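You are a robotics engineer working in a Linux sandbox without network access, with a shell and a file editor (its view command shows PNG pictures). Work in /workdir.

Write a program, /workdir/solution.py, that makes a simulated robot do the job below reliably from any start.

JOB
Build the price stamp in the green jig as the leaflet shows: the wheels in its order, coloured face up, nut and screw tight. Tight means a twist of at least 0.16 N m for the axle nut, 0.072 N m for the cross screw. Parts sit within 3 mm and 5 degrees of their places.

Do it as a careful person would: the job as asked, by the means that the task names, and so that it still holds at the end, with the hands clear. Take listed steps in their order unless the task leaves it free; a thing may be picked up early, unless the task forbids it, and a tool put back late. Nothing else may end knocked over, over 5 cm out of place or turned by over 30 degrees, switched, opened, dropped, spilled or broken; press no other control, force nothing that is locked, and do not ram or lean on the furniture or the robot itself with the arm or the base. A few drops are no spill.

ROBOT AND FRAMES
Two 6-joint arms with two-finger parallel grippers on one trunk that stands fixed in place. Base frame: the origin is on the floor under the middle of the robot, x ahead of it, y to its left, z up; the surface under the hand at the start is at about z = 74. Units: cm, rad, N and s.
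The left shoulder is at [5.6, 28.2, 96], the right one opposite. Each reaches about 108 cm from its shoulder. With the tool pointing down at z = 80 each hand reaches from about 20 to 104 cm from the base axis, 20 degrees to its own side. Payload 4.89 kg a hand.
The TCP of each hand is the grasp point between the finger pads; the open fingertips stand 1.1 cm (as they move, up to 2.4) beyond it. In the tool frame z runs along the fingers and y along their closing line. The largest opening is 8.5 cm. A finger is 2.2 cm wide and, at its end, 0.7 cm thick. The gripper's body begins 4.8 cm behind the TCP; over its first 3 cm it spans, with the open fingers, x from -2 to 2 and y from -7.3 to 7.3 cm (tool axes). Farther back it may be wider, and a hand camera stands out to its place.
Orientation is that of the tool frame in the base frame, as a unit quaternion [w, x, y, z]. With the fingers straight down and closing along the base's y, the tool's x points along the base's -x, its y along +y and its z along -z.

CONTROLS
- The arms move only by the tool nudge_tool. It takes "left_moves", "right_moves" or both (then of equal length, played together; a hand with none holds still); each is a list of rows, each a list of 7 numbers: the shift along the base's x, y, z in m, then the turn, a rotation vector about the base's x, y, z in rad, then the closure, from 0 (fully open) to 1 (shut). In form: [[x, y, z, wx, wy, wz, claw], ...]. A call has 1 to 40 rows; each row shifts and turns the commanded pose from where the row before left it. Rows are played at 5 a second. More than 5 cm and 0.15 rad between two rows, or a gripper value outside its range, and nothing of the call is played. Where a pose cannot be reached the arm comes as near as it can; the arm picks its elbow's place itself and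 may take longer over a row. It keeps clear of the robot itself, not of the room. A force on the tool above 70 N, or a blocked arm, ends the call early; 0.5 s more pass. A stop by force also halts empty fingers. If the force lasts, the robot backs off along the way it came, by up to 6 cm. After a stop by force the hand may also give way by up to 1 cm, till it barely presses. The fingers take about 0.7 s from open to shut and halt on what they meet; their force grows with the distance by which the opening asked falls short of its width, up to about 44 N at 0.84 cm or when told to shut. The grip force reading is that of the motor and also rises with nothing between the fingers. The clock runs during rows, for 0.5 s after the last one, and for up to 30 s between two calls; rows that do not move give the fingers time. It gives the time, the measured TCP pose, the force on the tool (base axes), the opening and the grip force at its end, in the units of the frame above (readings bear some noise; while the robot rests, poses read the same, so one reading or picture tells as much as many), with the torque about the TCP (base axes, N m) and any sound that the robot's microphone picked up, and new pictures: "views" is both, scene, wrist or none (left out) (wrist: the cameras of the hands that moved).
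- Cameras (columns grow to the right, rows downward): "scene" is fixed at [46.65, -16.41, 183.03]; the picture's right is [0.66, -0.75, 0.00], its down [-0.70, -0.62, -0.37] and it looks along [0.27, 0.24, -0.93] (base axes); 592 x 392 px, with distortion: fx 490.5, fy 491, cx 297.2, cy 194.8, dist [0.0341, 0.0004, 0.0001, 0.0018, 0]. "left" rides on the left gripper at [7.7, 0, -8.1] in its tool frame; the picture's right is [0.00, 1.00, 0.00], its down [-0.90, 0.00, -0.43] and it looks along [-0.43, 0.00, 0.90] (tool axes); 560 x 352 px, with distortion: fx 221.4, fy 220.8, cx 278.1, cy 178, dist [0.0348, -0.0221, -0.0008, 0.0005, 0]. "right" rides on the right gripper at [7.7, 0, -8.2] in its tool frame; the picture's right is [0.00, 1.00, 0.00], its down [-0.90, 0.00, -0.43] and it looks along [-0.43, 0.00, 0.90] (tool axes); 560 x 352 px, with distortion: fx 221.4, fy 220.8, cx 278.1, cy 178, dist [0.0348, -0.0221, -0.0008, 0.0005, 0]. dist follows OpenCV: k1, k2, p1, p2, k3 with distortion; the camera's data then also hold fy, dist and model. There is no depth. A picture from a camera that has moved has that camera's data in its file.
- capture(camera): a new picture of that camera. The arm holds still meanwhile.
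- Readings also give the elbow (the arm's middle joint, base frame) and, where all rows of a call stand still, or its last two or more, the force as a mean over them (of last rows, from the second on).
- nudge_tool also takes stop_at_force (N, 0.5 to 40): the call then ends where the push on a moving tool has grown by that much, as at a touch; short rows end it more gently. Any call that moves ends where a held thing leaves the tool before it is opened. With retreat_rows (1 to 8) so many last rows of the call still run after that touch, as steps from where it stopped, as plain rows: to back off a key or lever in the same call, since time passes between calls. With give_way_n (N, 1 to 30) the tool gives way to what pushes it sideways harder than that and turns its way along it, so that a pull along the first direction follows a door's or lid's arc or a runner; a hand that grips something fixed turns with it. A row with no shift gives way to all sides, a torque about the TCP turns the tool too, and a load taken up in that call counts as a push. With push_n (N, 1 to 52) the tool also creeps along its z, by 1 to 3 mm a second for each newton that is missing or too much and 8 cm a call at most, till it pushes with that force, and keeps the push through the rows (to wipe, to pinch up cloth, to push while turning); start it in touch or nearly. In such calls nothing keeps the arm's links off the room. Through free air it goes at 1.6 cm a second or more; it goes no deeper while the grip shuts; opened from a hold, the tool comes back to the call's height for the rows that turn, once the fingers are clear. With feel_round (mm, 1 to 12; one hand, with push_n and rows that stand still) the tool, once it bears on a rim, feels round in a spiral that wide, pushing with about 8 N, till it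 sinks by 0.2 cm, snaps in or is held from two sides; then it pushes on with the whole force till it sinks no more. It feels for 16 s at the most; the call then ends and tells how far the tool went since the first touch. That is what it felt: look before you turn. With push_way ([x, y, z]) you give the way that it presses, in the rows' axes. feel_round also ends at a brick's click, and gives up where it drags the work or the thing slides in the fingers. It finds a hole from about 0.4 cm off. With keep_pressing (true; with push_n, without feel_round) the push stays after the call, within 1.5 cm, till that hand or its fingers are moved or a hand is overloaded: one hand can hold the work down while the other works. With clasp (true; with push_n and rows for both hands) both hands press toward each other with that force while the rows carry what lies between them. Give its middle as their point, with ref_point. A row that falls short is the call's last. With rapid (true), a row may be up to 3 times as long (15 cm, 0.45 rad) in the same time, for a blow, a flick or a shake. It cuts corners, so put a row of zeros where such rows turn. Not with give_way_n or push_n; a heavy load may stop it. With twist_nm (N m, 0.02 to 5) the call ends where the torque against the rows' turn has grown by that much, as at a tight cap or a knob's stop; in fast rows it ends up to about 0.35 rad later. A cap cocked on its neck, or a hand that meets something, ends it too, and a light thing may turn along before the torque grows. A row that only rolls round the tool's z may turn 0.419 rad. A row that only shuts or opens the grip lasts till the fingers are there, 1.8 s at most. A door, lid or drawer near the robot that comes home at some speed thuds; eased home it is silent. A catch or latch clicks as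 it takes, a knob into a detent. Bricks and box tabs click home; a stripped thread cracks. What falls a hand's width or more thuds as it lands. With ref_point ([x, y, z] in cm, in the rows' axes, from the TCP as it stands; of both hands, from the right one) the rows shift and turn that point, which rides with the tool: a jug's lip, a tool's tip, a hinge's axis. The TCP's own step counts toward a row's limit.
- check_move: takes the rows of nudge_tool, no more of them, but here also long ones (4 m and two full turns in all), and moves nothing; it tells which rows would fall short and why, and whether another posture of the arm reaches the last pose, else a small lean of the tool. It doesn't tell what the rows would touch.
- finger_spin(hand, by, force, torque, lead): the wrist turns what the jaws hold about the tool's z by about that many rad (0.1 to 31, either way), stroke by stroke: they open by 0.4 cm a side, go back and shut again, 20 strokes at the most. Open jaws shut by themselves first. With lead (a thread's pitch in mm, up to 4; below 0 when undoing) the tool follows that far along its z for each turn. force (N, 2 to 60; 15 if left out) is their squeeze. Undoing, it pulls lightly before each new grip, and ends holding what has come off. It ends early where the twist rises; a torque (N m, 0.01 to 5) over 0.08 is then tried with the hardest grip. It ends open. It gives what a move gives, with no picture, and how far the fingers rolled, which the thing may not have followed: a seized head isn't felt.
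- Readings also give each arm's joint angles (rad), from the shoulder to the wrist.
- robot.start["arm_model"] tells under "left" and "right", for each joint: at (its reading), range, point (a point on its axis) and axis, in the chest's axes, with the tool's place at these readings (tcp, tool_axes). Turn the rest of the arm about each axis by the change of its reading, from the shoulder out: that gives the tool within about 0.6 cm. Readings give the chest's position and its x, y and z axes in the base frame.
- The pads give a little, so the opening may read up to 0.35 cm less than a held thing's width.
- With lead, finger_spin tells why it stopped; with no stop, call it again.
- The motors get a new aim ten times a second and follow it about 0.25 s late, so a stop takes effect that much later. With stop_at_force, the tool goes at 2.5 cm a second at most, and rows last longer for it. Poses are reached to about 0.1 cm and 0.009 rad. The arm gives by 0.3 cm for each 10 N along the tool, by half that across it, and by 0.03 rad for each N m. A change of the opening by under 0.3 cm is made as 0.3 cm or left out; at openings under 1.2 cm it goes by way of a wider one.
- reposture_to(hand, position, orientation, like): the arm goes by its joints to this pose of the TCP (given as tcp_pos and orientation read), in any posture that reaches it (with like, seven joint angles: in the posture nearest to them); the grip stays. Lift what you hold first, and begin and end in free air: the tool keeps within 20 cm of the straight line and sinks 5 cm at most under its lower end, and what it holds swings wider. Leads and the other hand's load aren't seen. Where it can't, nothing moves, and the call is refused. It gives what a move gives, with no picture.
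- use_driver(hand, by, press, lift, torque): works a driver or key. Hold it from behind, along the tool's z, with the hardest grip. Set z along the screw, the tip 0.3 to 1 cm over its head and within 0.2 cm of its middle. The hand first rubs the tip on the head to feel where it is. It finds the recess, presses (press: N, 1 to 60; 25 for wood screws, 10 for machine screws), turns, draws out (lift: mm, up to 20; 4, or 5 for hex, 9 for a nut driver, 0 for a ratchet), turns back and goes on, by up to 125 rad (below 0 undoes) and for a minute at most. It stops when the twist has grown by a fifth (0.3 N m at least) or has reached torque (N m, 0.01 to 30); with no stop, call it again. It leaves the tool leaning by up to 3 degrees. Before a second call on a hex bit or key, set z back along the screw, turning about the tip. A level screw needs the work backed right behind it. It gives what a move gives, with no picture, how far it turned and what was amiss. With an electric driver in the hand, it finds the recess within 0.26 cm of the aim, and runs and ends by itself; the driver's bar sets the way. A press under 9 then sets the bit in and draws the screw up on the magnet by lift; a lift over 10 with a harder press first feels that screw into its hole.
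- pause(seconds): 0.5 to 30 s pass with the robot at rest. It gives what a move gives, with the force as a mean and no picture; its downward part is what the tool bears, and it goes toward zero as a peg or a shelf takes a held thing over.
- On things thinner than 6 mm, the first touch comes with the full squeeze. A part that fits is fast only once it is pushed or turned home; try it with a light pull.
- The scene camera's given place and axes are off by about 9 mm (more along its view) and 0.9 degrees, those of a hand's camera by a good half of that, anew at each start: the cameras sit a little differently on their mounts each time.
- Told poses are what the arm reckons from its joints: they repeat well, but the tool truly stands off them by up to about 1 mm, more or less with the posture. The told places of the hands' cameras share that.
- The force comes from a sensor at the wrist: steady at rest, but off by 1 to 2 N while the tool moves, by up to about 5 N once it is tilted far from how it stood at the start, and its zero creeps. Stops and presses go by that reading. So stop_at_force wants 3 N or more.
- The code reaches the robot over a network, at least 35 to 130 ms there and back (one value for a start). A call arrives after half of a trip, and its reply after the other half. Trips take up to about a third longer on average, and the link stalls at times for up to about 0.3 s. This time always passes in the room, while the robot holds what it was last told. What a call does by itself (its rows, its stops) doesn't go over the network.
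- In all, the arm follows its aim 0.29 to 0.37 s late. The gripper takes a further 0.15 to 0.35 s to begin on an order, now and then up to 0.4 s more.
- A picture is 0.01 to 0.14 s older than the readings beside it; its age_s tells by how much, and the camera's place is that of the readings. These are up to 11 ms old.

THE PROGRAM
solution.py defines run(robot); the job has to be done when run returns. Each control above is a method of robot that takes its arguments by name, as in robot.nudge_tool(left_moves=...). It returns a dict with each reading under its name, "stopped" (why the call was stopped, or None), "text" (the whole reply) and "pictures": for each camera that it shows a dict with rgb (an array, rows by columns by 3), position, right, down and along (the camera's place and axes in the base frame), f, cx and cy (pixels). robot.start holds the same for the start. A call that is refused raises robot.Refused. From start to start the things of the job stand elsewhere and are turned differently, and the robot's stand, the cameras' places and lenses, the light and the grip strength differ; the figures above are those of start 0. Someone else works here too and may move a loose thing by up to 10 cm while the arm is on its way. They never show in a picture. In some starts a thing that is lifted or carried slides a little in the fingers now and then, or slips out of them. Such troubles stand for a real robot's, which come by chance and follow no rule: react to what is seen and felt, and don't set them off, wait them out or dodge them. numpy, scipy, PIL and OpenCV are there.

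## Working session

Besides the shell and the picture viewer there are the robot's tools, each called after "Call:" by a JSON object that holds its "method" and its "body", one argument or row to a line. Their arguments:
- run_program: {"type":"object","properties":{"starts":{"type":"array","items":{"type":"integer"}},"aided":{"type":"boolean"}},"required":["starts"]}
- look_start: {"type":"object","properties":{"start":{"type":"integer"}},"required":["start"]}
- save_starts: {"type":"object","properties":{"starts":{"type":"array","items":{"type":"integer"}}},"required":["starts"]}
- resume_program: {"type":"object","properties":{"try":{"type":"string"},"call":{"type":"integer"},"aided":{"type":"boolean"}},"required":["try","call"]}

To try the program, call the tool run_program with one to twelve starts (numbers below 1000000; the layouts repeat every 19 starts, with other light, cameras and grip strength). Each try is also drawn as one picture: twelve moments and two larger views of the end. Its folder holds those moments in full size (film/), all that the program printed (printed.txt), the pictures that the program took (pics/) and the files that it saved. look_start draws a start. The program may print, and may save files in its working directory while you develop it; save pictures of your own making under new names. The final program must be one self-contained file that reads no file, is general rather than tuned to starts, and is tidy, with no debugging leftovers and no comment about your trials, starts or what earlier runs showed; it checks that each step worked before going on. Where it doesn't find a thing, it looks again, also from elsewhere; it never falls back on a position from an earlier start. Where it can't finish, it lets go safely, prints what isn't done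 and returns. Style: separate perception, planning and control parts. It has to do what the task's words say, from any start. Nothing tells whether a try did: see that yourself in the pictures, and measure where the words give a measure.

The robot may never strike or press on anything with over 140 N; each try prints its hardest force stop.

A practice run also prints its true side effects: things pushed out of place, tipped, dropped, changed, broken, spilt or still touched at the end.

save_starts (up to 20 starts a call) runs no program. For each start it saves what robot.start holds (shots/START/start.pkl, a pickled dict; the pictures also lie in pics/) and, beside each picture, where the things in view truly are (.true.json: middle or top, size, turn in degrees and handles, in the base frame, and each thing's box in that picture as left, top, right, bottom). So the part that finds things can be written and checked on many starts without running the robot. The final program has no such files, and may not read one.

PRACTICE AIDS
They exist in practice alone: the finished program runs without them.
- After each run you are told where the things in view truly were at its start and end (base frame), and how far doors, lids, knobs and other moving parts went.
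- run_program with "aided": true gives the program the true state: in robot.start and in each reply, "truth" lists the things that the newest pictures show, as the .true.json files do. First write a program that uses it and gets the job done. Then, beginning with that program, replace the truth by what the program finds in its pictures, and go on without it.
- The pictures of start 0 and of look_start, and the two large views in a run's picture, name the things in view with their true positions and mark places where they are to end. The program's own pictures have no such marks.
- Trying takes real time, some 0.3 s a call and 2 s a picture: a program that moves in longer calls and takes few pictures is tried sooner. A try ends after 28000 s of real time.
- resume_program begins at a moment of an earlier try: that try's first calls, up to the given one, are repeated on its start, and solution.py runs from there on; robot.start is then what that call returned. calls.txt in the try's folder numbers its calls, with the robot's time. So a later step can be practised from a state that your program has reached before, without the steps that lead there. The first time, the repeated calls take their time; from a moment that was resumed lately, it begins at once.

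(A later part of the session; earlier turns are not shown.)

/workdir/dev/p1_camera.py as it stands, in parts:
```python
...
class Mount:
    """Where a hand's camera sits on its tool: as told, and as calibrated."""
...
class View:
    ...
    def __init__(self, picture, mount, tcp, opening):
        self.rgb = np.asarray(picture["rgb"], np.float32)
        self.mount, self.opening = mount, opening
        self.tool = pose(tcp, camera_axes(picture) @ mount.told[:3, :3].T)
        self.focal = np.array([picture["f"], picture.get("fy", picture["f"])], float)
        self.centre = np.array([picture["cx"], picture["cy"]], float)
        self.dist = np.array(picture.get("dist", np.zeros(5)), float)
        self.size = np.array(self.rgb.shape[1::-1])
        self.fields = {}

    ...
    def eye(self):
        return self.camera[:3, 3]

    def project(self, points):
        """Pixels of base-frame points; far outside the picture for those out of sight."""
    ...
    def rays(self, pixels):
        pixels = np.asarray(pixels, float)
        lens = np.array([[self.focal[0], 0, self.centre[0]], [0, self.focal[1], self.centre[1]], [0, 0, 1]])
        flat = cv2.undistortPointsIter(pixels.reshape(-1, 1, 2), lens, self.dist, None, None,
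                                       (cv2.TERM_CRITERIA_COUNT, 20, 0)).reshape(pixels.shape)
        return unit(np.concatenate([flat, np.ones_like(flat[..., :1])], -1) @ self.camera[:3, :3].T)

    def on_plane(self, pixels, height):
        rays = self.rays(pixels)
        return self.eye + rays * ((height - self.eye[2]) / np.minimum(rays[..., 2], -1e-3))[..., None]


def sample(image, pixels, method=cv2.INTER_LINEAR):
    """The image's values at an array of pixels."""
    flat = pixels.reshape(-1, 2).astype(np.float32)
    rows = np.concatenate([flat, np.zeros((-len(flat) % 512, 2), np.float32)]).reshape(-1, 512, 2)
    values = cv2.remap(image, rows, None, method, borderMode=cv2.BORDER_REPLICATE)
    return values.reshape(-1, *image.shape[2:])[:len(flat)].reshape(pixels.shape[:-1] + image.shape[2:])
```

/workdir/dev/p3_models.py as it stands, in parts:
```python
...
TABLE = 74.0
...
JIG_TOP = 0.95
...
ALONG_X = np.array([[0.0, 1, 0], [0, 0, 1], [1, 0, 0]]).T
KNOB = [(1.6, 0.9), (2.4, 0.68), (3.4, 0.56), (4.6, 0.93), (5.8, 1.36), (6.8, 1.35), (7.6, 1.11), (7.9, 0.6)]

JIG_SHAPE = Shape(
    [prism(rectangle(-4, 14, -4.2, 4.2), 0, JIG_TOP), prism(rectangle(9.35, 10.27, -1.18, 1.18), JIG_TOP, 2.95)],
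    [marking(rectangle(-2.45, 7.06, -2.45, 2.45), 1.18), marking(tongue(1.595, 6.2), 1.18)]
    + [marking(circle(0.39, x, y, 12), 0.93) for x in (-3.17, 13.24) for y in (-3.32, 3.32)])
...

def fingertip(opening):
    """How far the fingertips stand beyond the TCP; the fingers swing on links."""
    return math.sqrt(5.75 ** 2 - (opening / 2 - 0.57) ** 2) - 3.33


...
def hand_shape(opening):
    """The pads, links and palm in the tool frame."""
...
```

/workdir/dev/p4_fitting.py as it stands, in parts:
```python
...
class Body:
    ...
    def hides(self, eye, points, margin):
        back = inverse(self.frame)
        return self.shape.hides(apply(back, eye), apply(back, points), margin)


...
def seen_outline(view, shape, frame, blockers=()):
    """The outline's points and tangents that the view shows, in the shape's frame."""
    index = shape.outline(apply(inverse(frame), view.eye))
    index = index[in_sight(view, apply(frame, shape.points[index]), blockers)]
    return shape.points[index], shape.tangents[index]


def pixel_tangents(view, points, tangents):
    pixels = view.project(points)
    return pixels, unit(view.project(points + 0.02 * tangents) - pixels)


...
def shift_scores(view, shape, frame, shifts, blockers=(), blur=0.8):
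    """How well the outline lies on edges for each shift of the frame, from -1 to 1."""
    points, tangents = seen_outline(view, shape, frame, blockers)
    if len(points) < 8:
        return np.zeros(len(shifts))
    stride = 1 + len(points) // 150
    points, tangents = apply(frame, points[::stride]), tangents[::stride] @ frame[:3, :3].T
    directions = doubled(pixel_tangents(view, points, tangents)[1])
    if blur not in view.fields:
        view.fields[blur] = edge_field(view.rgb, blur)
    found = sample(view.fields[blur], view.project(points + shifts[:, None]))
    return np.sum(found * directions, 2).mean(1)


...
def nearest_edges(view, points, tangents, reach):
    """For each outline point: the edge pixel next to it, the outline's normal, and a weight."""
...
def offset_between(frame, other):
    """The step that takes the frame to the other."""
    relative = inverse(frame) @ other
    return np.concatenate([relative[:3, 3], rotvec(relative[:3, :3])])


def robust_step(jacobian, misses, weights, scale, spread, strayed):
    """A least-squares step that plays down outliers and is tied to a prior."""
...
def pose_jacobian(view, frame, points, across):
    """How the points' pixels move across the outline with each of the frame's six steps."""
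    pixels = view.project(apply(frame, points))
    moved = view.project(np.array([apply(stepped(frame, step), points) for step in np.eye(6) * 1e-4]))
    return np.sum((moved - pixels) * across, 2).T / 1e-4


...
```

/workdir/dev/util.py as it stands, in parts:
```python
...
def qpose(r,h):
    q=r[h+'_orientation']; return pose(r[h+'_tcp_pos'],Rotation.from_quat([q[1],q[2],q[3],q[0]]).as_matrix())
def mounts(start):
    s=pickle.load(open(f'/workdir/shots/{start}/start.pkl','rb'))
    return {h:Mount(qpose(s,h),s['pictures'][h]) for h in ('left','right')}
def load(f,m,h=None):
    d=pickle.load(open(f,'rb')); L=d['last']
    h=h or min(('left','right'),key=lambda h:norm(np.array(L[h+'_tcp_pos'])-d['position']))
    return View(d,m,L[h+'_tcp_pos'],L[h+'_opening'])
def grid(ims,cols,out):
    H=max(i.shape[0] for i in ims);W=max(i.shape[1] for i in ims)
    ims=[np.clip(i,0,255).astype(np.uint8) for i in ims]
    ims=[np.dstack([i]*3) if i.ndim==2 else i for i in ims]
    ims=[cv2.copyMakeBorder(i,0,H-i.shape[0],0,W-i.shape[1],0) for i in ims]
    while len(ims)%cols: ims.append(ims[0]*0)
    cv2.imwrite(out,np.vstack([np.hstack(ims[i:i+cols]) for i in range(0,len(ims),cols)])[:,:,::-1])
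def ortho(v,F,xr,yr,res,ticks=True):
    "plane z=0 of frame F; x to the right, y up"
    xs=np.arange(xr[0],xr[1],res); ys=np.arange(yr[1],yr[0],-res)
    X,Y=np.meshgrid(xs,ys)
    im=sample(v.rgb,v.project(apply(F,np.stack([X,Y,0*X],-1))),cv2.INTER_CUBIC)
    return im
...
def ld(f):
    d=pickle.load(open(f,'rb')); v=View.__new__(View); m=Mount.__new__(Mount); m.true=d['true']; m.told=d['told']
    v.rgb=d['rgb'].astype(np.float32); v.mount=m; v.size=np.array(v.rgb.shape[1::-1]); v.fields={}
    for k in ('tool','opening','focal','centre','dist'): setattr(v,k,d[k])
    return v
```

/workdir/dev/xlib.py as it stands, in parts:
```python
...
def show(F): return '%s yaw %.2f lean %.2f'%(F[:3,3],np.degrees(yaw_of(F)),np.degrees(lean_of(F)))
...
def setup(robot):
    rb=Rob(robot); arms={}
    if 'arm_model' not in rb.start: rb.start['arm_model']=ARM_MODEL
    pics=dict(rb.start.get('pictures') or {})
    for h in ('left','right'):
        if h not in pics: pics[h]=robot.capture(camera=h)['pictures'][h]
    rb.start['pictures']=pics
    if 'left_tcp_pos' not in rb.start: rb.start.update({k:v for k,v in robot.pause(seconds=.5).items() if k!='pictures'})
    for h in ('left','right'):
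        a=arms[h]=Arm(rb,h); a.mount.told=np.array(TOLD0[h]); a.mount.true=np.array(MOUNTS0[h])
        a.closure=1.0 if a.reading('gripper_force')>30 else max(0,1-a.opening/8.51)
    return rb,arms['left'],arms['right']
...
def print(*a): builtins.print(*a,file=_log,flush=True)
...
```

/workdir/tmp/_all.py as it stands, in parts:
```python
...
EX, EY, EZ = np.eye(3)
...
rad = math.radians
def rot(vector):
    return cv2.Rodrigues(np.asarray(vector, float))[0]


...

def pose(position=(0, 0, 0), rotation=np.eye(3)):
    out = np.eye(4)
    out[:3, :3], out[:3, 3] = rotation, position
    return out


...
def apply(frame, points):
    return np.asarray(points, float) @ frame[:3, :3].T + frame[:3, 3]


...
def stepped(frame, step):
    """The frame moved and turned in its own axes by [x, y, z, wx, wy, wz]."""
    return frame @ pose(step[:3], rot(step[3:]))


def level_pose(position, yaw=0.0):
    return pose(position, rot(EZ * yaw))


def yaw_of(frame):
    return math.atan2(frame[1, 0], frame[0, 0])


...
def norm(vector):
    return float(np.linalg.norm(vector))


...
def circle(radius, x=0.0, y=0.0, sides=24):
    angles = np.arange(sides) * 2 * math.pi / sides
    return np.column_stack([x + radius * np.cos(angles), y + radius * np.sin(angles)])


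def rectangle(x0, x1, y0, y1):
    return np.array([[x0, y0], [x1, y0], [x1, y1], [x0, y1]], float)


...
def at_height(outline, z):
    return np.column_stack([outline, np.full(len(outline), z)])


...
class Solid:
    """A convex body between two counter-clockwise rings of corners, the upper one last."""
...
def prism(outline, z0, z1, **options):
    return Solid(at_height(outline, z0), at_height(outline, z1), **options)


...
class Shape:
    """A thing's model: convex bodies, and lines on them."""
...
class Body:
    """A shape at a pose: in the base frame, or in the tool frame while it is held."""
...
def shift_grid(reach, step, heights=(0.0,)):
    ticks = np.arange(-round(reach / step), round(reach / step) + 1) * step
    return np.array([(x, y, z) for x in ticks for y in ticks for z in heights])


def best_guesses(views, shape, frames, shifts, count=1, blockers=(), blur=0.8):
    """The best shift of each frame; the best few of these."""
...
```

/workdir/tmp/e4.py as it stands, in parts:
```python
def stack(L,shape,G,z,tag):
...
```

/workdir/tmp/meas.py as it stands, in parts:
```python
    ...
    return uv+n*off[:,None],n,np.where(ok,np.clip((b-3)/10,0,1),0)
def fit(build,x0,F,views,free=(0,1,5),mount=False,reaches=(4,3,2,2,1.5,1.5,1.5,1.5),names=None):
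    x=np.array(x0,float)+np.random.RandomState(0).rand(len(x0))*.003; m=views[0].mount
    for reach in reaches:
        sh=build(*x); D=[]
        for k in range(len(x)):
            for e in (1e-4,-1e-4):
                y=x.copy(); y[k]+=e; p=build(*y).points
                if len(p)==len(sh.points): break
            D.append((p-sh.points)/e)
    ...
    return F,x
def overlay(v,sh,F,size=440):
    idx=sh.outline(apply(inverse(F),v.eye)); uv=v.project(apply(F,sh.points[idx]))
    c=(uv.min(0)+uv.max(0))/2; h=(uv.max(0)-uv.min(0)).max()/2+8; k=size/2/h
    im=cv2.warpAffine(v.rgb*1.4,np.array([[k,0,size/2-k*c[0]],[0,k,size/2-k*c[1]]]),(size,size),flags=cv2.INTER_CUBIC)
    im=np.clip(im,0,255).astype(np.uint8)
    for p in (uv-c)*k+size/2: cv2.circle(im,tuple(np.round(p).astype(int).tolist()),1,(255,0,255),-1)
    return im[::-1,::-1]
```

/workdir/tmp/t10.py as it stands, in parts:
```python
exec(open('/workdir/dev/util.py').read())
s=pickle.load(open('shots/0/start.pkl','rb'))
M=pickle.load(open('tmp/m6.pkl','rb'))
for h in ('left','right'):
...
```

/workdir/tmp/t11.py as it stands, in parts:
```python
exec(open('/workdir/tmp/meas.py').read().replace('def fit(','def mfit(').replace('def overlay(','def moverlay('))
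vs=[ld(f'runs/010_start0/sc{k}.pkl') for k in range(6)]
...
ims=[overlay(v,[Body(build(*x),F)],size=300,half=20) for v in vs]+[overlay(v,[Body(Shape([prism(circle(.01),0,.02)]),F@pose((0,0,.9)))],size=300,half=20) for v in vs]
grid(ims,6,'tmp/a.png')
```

```bash
cd /workdir; cat > tmp/t12.py <<'EOF'
exec(open('/workdir/tmp/meas.py').read().replace('def fit(','def mfit(').replace('def overlay(','def moverlay('))
M=pickle.load(open('tmp/m6.pkl','rb')); m=mounts(0)
for h in m: m[h].true=M[(0,h,'tcp')]
vs=[]
for k in range(6):
    d=pickle.load(open(f'runs/002_start0/leaf{k}.pkl','rb')); L=d['last']
    h=min(('left','right'),key=lambda h:norm(np.array(L[h+'_tcp_pos'])-d['position']))
    vs.append(load(f'runs/002_start0/leaf{k}.pkl',m[h],h)); print(h,vs[-1].eye)
# sheet frame: x to the reader's right, y up the sheet, z toward the reader
def sheet(p,yaw,lean): return level_pose(p,yaw)@pose(rotation=rot(EX*(math.pi/2-lean)))
def build(w,h): return Shape([prism(rectangle(-w/2,w/2,0,h),-.02,0,spacing=.6)])
Fs=[sheet((95,10,74),rad(-88),rad(l)) for l in (22,26,30,34)]
F=best_guesses(vs,build(42,29.7),Fs,shift_grid(4,.25,(0,.3,.6)),blur=1.5)[0]; print(show(F))
F,x=mfit(build,(42,29.7),F,vs[:4],free=(0,1,2,3,4,5),reaches=(8,6,4,3,2,2,2))
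print(F,x)
ims=[ortho(v,F,(-23,23),(-2,32),.05) for v in (vs[0],vs[2])]
im=np.clip(np.maximum(*ims)*1.5,0,255).astype(np.uint8).copy()
for X in range(-20,21,5): cv2.putText(im,str(X),(int((X+23)/.05),675),0,.4,(255,0,0)); cv2.line(im,(int((X+23)/.05),640),(int((X+23)/.05),680),(255,0,0))
for Y in range(0,31,5): cv2.putText(im,str(Y),(0,int((32-Y)/.05)),0,.4,(255,0,0)); cv2.line(im,(0,int((32-Y)/.05)),(40,int((32-Y)/.05)),(255,0,0))
# the other hand
hs=[]
box=Shape([prism(rectangle(4.6,9.2,-2.3,2.3),-12.5,-8.1,spacing=.4),prism(circle(3.9),-14,-7,spacing=.4),prism(circle(3.3),-19,-14,spacing=.4)])
for k in (0,1):
    v=ld(f'runs/011_start0/hl{k}.pkl'); T=ld(f'runs/011_start0/hr{k}.pkl').tool
    v.rgb=(v.rgb/255)**.6*280
    hs.append(overlay(v,[Body(box,T)],size=340,pad=30))
grid([im,np.vstack(hs)],2,'tmp/a.png')
EOF
python3 tmp/t12.py
```

```text
left [ 80.034  15.129 106.244]
left [ 80.024   3.124 106.267]
left [ 79.944  -6.999 106.384]
left [76.057 15.118 97.334]
left [76.029  3.134 97.27 ]
left [75.976 -6.989 97.323]
[93.  10.  74.6] yaw -88.00 lean 60.00
pose [92.857 10.011 74.455] yaw -88.15 lean 60.09 rms 0.258 {'w': 42.091, 'h': 30.096}
[[ 0.032  0.498 -0.866 92.857]
 [-0.999  0.016 -0.028 10.011]
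 [-0.     0.867  0.499 74.455]
 [ 0.     0.     0.     1.   ]] [42.091 30.096]
```

View /workdir/tmp/a.png

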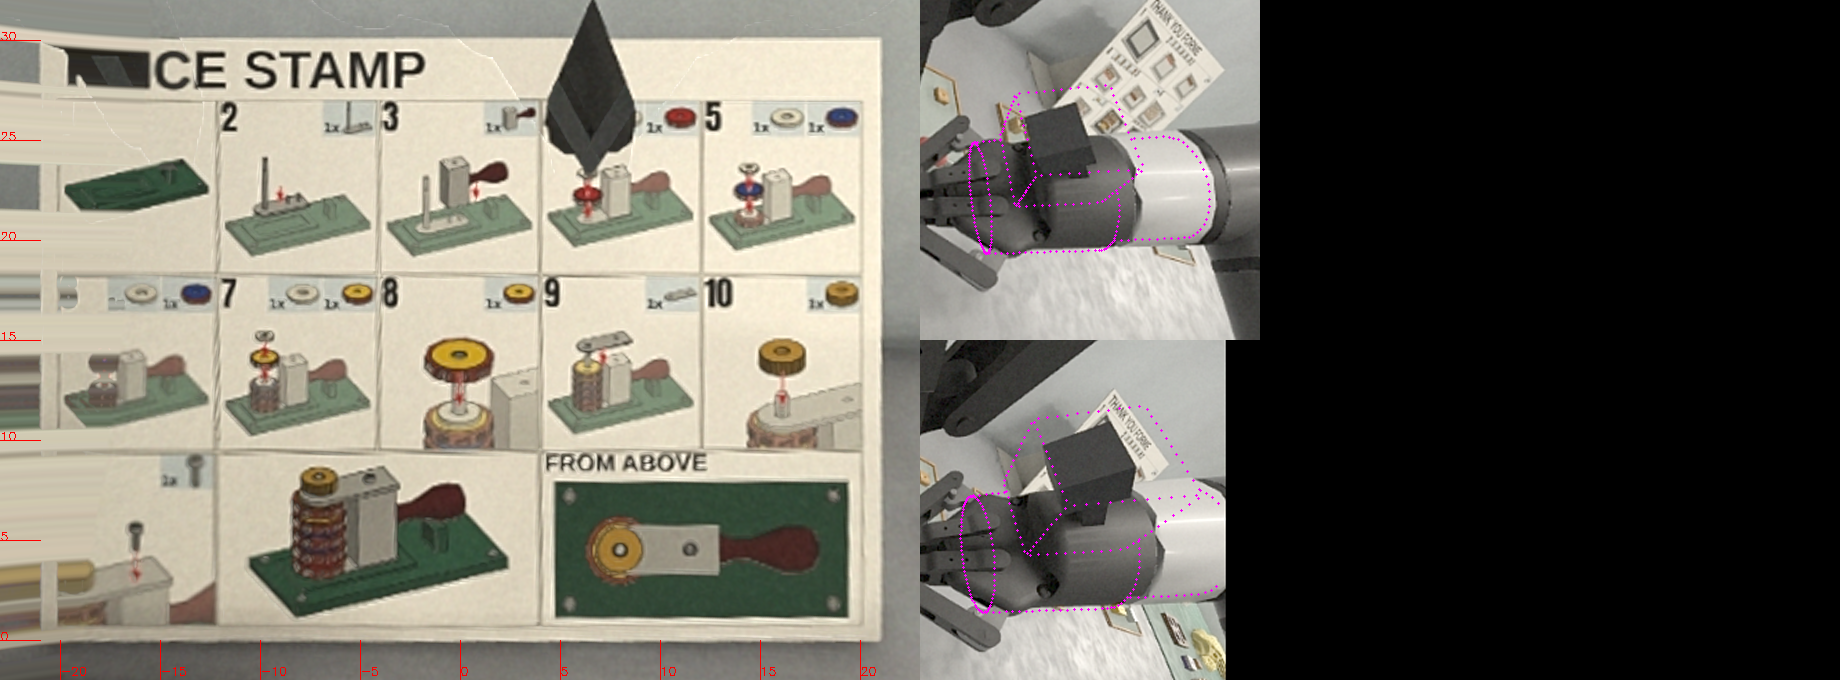

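```bash
cd /workdir; python3 - <<'EOF'
s=open('dev/p3_models.py').read()
s=s.replace('''

def fingertip(''','''LEAFLET_SHAPE = Shape([Solid(*(apply(SHEET, at_height(rectangle(-21, 21, 0, 30), z)) for z in (-0.05, 0)), spacing=0.6)])


def fingertip(''').replace("KNOB = [","""SHEET = pose((0, 0, 0.45), rot(EX * rad(60)))
WHEEL_ICONS = [(11.0, 26.3), (19.1, 26.3), (-13.2, 17.45), (-5.1, 17.45), (2.95, 17.45)]
KNOB = [""")
open('dev/p3_models.py','w').write(s)
s=open('dev/p1_camera.py').read()
s=s.replace("self.fields = {}","self.cache = {}")
open('dev/p1_camera.py','w').write(s)
s=open('dev/p4_fitting.py').read()
s=s.replace("view.fields","view.cache")
s+='''def mount_step(views, frame, marks, spread, prior):
    """One step for the camera's mount and the jig's pose, from (points, pixels, normals, weights) per view."""
    mount, rows = views[0].mount, []
    start = mount.true
    for view, (points, pixels, across, weights) in zip(views, marks):
        world = apply(frame, points)
        here, by_mount = view.project(world), []
        for step in np.eye(6) * 1e-4:
            mount.true = stepped(start, step)
            by_mount.append(np.sum((view.project(world) - here) * across, 1) / 1e-4)
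        mount.true = start
        rows.append((np.column_stack([pose_jacobian(view, frame, points, across), *by_mount]),
                     np.sum((pixels - here) * across, 1), weights))
    jacobian, misses, weights = (np.concatenate(column) for column in zip(*rows))
    strayed = np.concatenate([offset_between(prior, frame), offset_between(mount.told, start)])
    scale = max(0.35, float(np.median(np.abs(misses))))
    step = robust_step(jacobian, misses, weights, scale, np.array([*spread, 1, 1, 1, 0.02, 0.02, 0.02]), strayed)
    mount.true = stepped(start, step[6:])
    return stepped(frame, step[:6])


def calibrate(views, frame):
    """Finds the camera's true mount, and the jig with it, from varied views of the jig."""
    turns = [stepped(frame, [0, 0, 0, 0, 0, angle]) for angle in (-0.04, 0, 0.04)]
    shifts, spread, prior = shift_grid(2.4, 0.24, (-1.2, -0.6, 0, 0.6, 1.2)), (3, 3, 0.004, 0, 0, 0.2), frame
    guesses = [best_guesses([view], JIG_SHAPE, turns, shifts, blur=1.3)[0] for view in views]
    alone = [fit([view], JIG_SHAPE, guess, (1, 1, 1, 0.02, 0.02, 0.05)) for view, guess in zip(views, guesses)]
    marks = []
    for view, body in zip(views, alone):
        points, tangents = seen_outline(view, JIG_SHAPE, body.frame)
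        pixels, along = pixel_tangents(view, apply(body.frame, points), tangents @ body.frame[:3, :3].T)
        marks.append((points, pixels, along[:, ::-1] * (-1, 1), np.full(len(points), body.support ** 2)))
    for _ in range(6):
        frame = mount_step(views, frame, marks, spread, prior)
    for reach in (2.5, 2, 1.5, 1.5, 1.5):
        outlines = [seen_outline(view, JIG_SHAPE, frame) for view in views]
        marks = [(points, *nearest_edges(view, apply(frame, points), tangents @ frame[:3, :3].T, reach))
                 for view, (points, tangents) in zip(views, outlines)]
        frame = mount_step(views, frame, marks, spread, prior)
    return fit(views, JIG_SHAPE, frame, (0.1, 0.1, 0, 0, 0, 0.01), reaches=(1.5,))


'''
open('dev/p4_fitting.py','w').write(s)
s=open('dev/util.py').read().replace('v.fields','v.cache'); open('dev/util.py','w').write(s)
EOF
cat > dev/p5_finding.py <<'EOF'
# ======================================================================================
# Perception: finding things
# ======================================================================================

# hue, its tolerance (degrees), and the least saturation
TINTS = {"red": (0, 16, 0.45), "blue": (225, 25, 0.35), "yellow": (48, 10, 0.55), "brass": (42, 9, 0.62),
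         "green": (148, 25, 0.28)}


def tinted(rgb, tint):
    """How well pixels match a tint, from 0 to 1."""
    hue, width, least = TINTS[tint]
    hsv = cv2.cvtColor(np.float32(rgb).reshape(-1, 1, 3), cv2.COLOR_RGB2HSV).reshape(rgb.shape)
    miss = np.abs((hsv[..., 0] - hue + 180) % 360 - 180)
    saturation = hsv[..., 1] * hsv[..., 2] / (hsv[..., 2] + 6)
    return np.clip(2.5 - 2 * miss / width, 0, 1) * np.clip(0.5 + 8 * (saturation - least), 0, 1)


def clear_pixels(view, blockers=()):
    """1 where the picture shows neither the hand nor a blocker, else 0."""
    pixels = np.stack(np.meshgrid(*(np.arange(1.5, size, 4) for size in view.size)), -1)
    far = (view.eye + 200 * view.rays(pixels)).reshape(-1, 3)
    hidden = [body.hides(view.eye, far, 0.15) for body in (Body(hand_shape(round(view.opening, 1)), view.tool), *blockers)]
    clear = cv2.erode(np.float32(~np.any(hidden, 0)).reshape(pixels.shape[:2]), np.ones((2, 2)))
    clear = cv2.resize(clear, tuple(view.size), interpolation=cv2.INTER_NEAREST)
    clear[[0, -1]] = clear[:, [0, -1]] = 0
    return clear


class Plan:
    """A view laid flat on a level plane: rows run along the base's y, columns along its x."""

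    def __init__(self, view, height, pitch=0.2, blockers=()):
        slant = 1.3 * (view.eye[2] - height)
        centre = view.on_plane(view.centre, height)[:2]
        low = np.maximum(np.maximum(view.eye[:2] - 1.3 * slant, centre - slant), (25, -75))
        high = np.minimum(np.minimum(view.eye[:2] + 1.3 * slant, centre + slant), (120, 80))
        xs, ys = (np.arange(a, max(b, a + 20), pitch) for a, b in zip(low, high))
        self.points = np.stack(np.broadcast_arrays(xs, ys[:, None], height), -1)
        pixels = view.project(self.points)
        self.view, self.pitch = view, pitch
        self.rgb = sample(view.rgb, pixels)
        self.valid = sample(clear_pixels(view, blockers), pixels) > 0.99

    def kernel(self, reach):
        """The x and y of a filter's cells."""
        ticks = np.arange(-math.ceil(reach / self.pitch), math.ceil(reach / self.pitch) + 1) * self.pitch
        return np.meshgrid(ticks, ticks)

    def peaks(self, score, least, apart):
        """The score's local maxima above a least value: their scores, and their rows and columns."""
        window = np.ones((2 * round(apart / self.pitch) + 1,) * 2)
        rows, columns = np.nonzero((score >= cv2.dilate(score, window)) & (score > least) & self.valid)
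        return [(float(score[cell]), cell) for cell in zip(rows, columns)]


def patch_sightings(plan, match, inside, around, least):
    """Where a patch of the given outline matches and its surroundings do not."""
    kernel = np.float32(inside / inside.sum() - around / around.sum())
    score = cv2.filter2D(np.float32(match * plan.valid), -1, kernel, borderType=cv2.BORDER_CONSTANT)
    return [(value, level_pose(plan.points[cell])) for value, cell in plan.peaks(score, least, 1.5)]


def find_jig(views):
    """The jig's pose to about a centimetre, or None."""
    guesses = []
    for view in views:
        plan = Plan(view, TABLE + JIG_TOP, 0.4)
        green = tinted(plan.rgb, "green") * plan.valid > 0.5
        outlines = cv2.findContours(np.uint8(green), cv2.RETR_EXTERNAL, cv2.CHAIN_APPROX_NONE)[0]
        for outline in outlines:
            corners = cv2.boxPoints(cv2.minAreaRect(np.float32(plan.points[outline[:, 0, 1], outline[:, 0, 0], :2])))
            short, long = sorted((corners[1] - corners[0], corners[2] - corners[1]), key=norm)
            if 7 < norm(short) < 11 and 15 < norm(long) < 21:
                yaw = math.atan2(long[1], long[0])
                frames = [level_pose((*corners.mean(0), TABLE), yaw + turn) @ pose((-5, 0, 0)) for turn in (0, math.pi)]
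                shifts = shift_grid(1.2, 0.2, (-1.2, -0.6, 0, 0.6, 1.2))
                guess = best_guesses([view], JIG_SHAPE, frames, shifts)[0]
                guesses.append(fit([view], JIG_SHAPE, guess, (1, 1, 1, 0, 0, 0.1)))
    best = max(guesses, key=lambda body: body.support, default=None)
    return best and level_pose((*best.frame[:2, 3], TABLE), yaw_of(best.frame))


EOF
cat > tmp/t13.py <<'EOF'
exec(open('/workdir/dev/util.py').read())
import time
for S in (0,19):
  s=pickle.load(open(f'runs/005_start{S}/start.pkl','rb')); M=pickle.load(open('tmp/m6.pkl','rb'))
  for h in ('left','right'):
    m=Mount(qpose(s,h),s['pictures'][h])
    vs=[load(f'runs/005_start{S}/{h[0]}j{k}.pkl',m,h) for k in range(0,19,2)]
    t=time.time(); F=find_jig(vs[:2]); print(show(F),time.time()-t)
    b=calibrate(vs,F); print(show(b.frame),b.support,offset_between(M[(S,h,'tcp')],m.true),time.time()-t)
EOF
python3 tmp/t13.py
```

```text
[80.181  8.608 74.   ] yaw -90.46 lean 0.00 0.471144437789917
[79.803  8.51  74.005] yaw -89.96 lean 0.00 0.8679595589637756 [-0.009 -0.033 -0.007 -0.001  0.001 -0.001] 3.7724781036376953
[78.759  8.434 74.   ] yaw -79.04 lean 0.00 0.24457001686096191
[78.715  8.461 74.   ] yaw -83.73 lean 0.00 0.27830424904823303 [ 0.037  0.152 -0.05   0.004 -0.001  0.001] 3.856844425201416
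[79.474  9.257 74.   ] yaw -90.34 lean 0.00 0.3464066982269287
[79.717  8.566 73.996] yaw -89.95 lean 0.00 0.8584514260292053 [-0.009  0.086 -0.228 -0.001  0.    -0.   ] 3.4439306259155273
[79.573  8.055 74.   ] yaw -89.55 lean 0.00 0.3611335754394531
[79.752  8.513 74.   ] yaw -90.01 lean 0.00 0.7873431444168091 [ 0.033  0.076 -0.14   0.    -0.001 -0.   ] 3.5365712642669678
```

```bash
cd /workdir && ls -la . dev tmp runs | head -120 && cat dev/mk.sh && cat p0_geometry.py p1_camera.py
```

```text
.:
total 68
drwxr-xr-x  8 agent agent  4096 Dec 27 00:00 .
drwxr-xr-x 22 root  root   4096 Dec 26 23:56 ..
drwxr-xr-x  2 agent agent  4096 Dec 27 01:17 dev
drwxr-xr-x  2 agent agent  4096 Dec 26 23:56 pics
drwxr-xr-x 15 agent agent  4096 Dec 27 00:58 runs
drwxr-xr-x 21 agent agent  4096 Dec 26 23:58 shots
-rw-r--r--  1 agent agent 34537 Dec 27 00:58 solution.py
drwxr-xr-x  3 agent agent  4096 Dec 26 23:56 start0
drwxr-xr-x  2 agent agent  4096 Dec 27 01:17 tmp

dev:
total 80
drwxr-xr-x 2 agent agent 4096 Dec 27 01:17 .
drwxr-xr-x 8 agent agent 4096 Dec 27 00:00 ..
-rw-r--r-- 1 agent agent 1782 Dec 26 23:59 explib.py
-rwxr-xr-x 1 agent agent  192 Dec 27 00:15 mk.sh
-rw-r--r-- 1 agent agent 1885 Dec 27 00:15 p0_geometry.py
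-rw-r--r-- 1 agent agent 3242 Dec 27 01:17 p1_camera.py
-rw-r--r-- 1 agent agent 5278 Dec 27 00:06 p2_solids.py
-rw-r--r-- 1 agent agent 3206 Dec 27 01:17 p3_models.py
-rw-r--r-- 1 agent agent 9220 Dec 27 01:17 p4_fitting.py
-rw-r--r-- 1 agent agent 4505 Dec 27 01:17 p5_finding.py
-rw-r--r-- 1 agent agent 3554 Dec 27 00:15 p6_kinematics.py
-rw-r--r-- 1 agent agent 2533 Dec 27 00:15 p8_arm.py
-rw-r--r-- 1 agent agent 2583 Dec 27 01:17 util.py
-rw-r--r-- 1 agent agent  877 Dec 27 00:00 view.py
-rw-r--r-- 1 agent agent 7567 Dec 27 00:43 xlib.py

runs:
total 60
drwxr-xr-x 15 agent agent 4096 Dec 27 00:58 .
drwxr-xr-x  8 agent agent 4096 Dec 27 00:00 ..
drwxr-xr-x  4 agent agent 4096 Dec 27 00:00 002_start0
drwxr-xr-x  4 agent agent 4096 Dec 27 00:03 003_start0
drwxr-xr-x  4 agent agent 4096 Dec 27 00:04 004_start0
drwxr-xr-x  4 agent agent 4096 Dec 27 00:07 005_start0
drwxr-xr-x  4 agent agent 4096 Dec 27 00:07 005_start19
drwxr-xr-x  4 agent agent 4096 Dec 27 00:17 006_start0
drwxr-xr-x  4 agent agent 4096 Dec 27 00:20 007_start0
drwxr-xr-x  4 agent agent 4096 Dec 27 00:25 008_start0
drwxr-xr-x  4 agent agent 4096 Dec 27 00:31 009_start0
drwxr-xr-x  4 agent agent 4096 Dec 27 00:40 010_start0
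drwxr-xr-x  4 agent agent 4096 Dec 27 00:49 011_start0
drwxr-xr-x  4 agent agent 4096 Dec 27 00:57 012_start0
drwxr-xr-x  4 agent agent 4096 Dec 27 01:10 013_start0

tmp:
total 13396
drwxr-xr-x 2 agent agent    4096 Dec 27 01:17 .
drwxr-xr-x 8 agent agent    4096 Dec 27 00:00 ..
-rw-r--r-- 1 agent agent   33423 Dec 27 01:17 _all.py
-rw-r--r-- 1 agent agent 1199853 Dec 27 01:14 a.png
-rw-r--r-- 1 agent agent  970943 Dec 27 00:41 b.png
-rw-r--r-- 1 agent agent    2912 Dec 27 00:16 e1.py
-rw-r--r-- 1 agent agent    2646 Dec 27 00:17 e2.py
-rw-r--r-- 1 agent agent    3140 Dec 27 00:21 e3.py
-rw-r--r-- 1 agent agent    5173 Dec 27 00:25 e4.py
-rw-r--r-- 1 agent agent     891 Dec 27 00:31 e5.py
-rw-r--r-- 1 agent agent    1887 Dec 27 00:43 e6.py
-rw-r--r-- 1 agent agent    1523 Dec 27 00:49 e7.py
-rw-r--r-- 1 agent agent     856 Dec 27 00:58 e8.py
-rw-r--r-- 1 agent agent     457 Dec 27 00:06 m0.pkl
-rw-r--r-- 1 agent agent 3981736 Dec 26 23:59 m0.png
-rw-r--r-- 1 agent agent 3596428 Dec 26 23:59 m1.png
-rw-r--r-- 1 agent agent 3804002 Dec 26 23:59 m2.png
-rw-r--r-- 1 agent agent     797 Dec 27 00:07 m5.pkl
-rw-r--r-- 1 agent agent    1485 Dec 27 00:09 m6.pkl
-rw-r--r-- 1 agent agent    3150 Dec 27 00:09 meas.py
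-rw-r--r-- 1 agent agent    1819 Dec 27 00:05 t1.py
-rw-r--r-- 1 agent agent     784 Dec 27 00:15 t10.py
-rw-r--r-- 1 agent agent     809 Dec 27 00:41 t11.py
-rw-r--r-- 1 agent agent    1772 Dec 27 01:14 t12.py
-rw-r--r-- 1 agent agent     492 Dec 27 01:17 t13.py
-rw-r--r-- 1 agent agent    1041 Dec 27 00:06 t2.py
-rw-r--r-- 1 agent agent    2733 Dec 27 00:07 t3.py
-rw-r--r-- 1 agent agent     817 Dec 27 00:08 t4.py
-rw-r--r-- 1 agent agent     532 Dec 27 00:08 t5.py
-rw-r--r-- 1 agent agent    1988 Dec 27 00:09 t6.py
-rw-r--r-- 1 agent agent    2359 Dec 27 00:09 t7.py
-rw-r--r-- 1 agent agent    1089 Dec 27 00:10 t8.py
-rw-r--r-- 1 agent agent     787 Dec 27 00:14 t9.py
#!/bin/bash
# mk.sh tail.py : parts + an experiment -> solution.py
cd /workdir; cat dev/p[0-9]*_*.py "$@" > solution.py; python3 -c "import ast;ast.parse(open('/workdir/solution.py').read())"cat: p0_geometry.py: No such file or directory
cat: p1_camera.py: No such file or directory
```

```bash
cd /workdir && cat p2_solids.py p3_models.py
```

```text
cat: p2_solids.py: No such file or directory
cat: p3_models.py: No such file or directory
```

```bash
cd /workdir && cat p4_fitting.py p5_finding.py
```

```text
cat: p4_fitting.py: No such file or directory
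cat: p5_finding.py: No such file or directory
```

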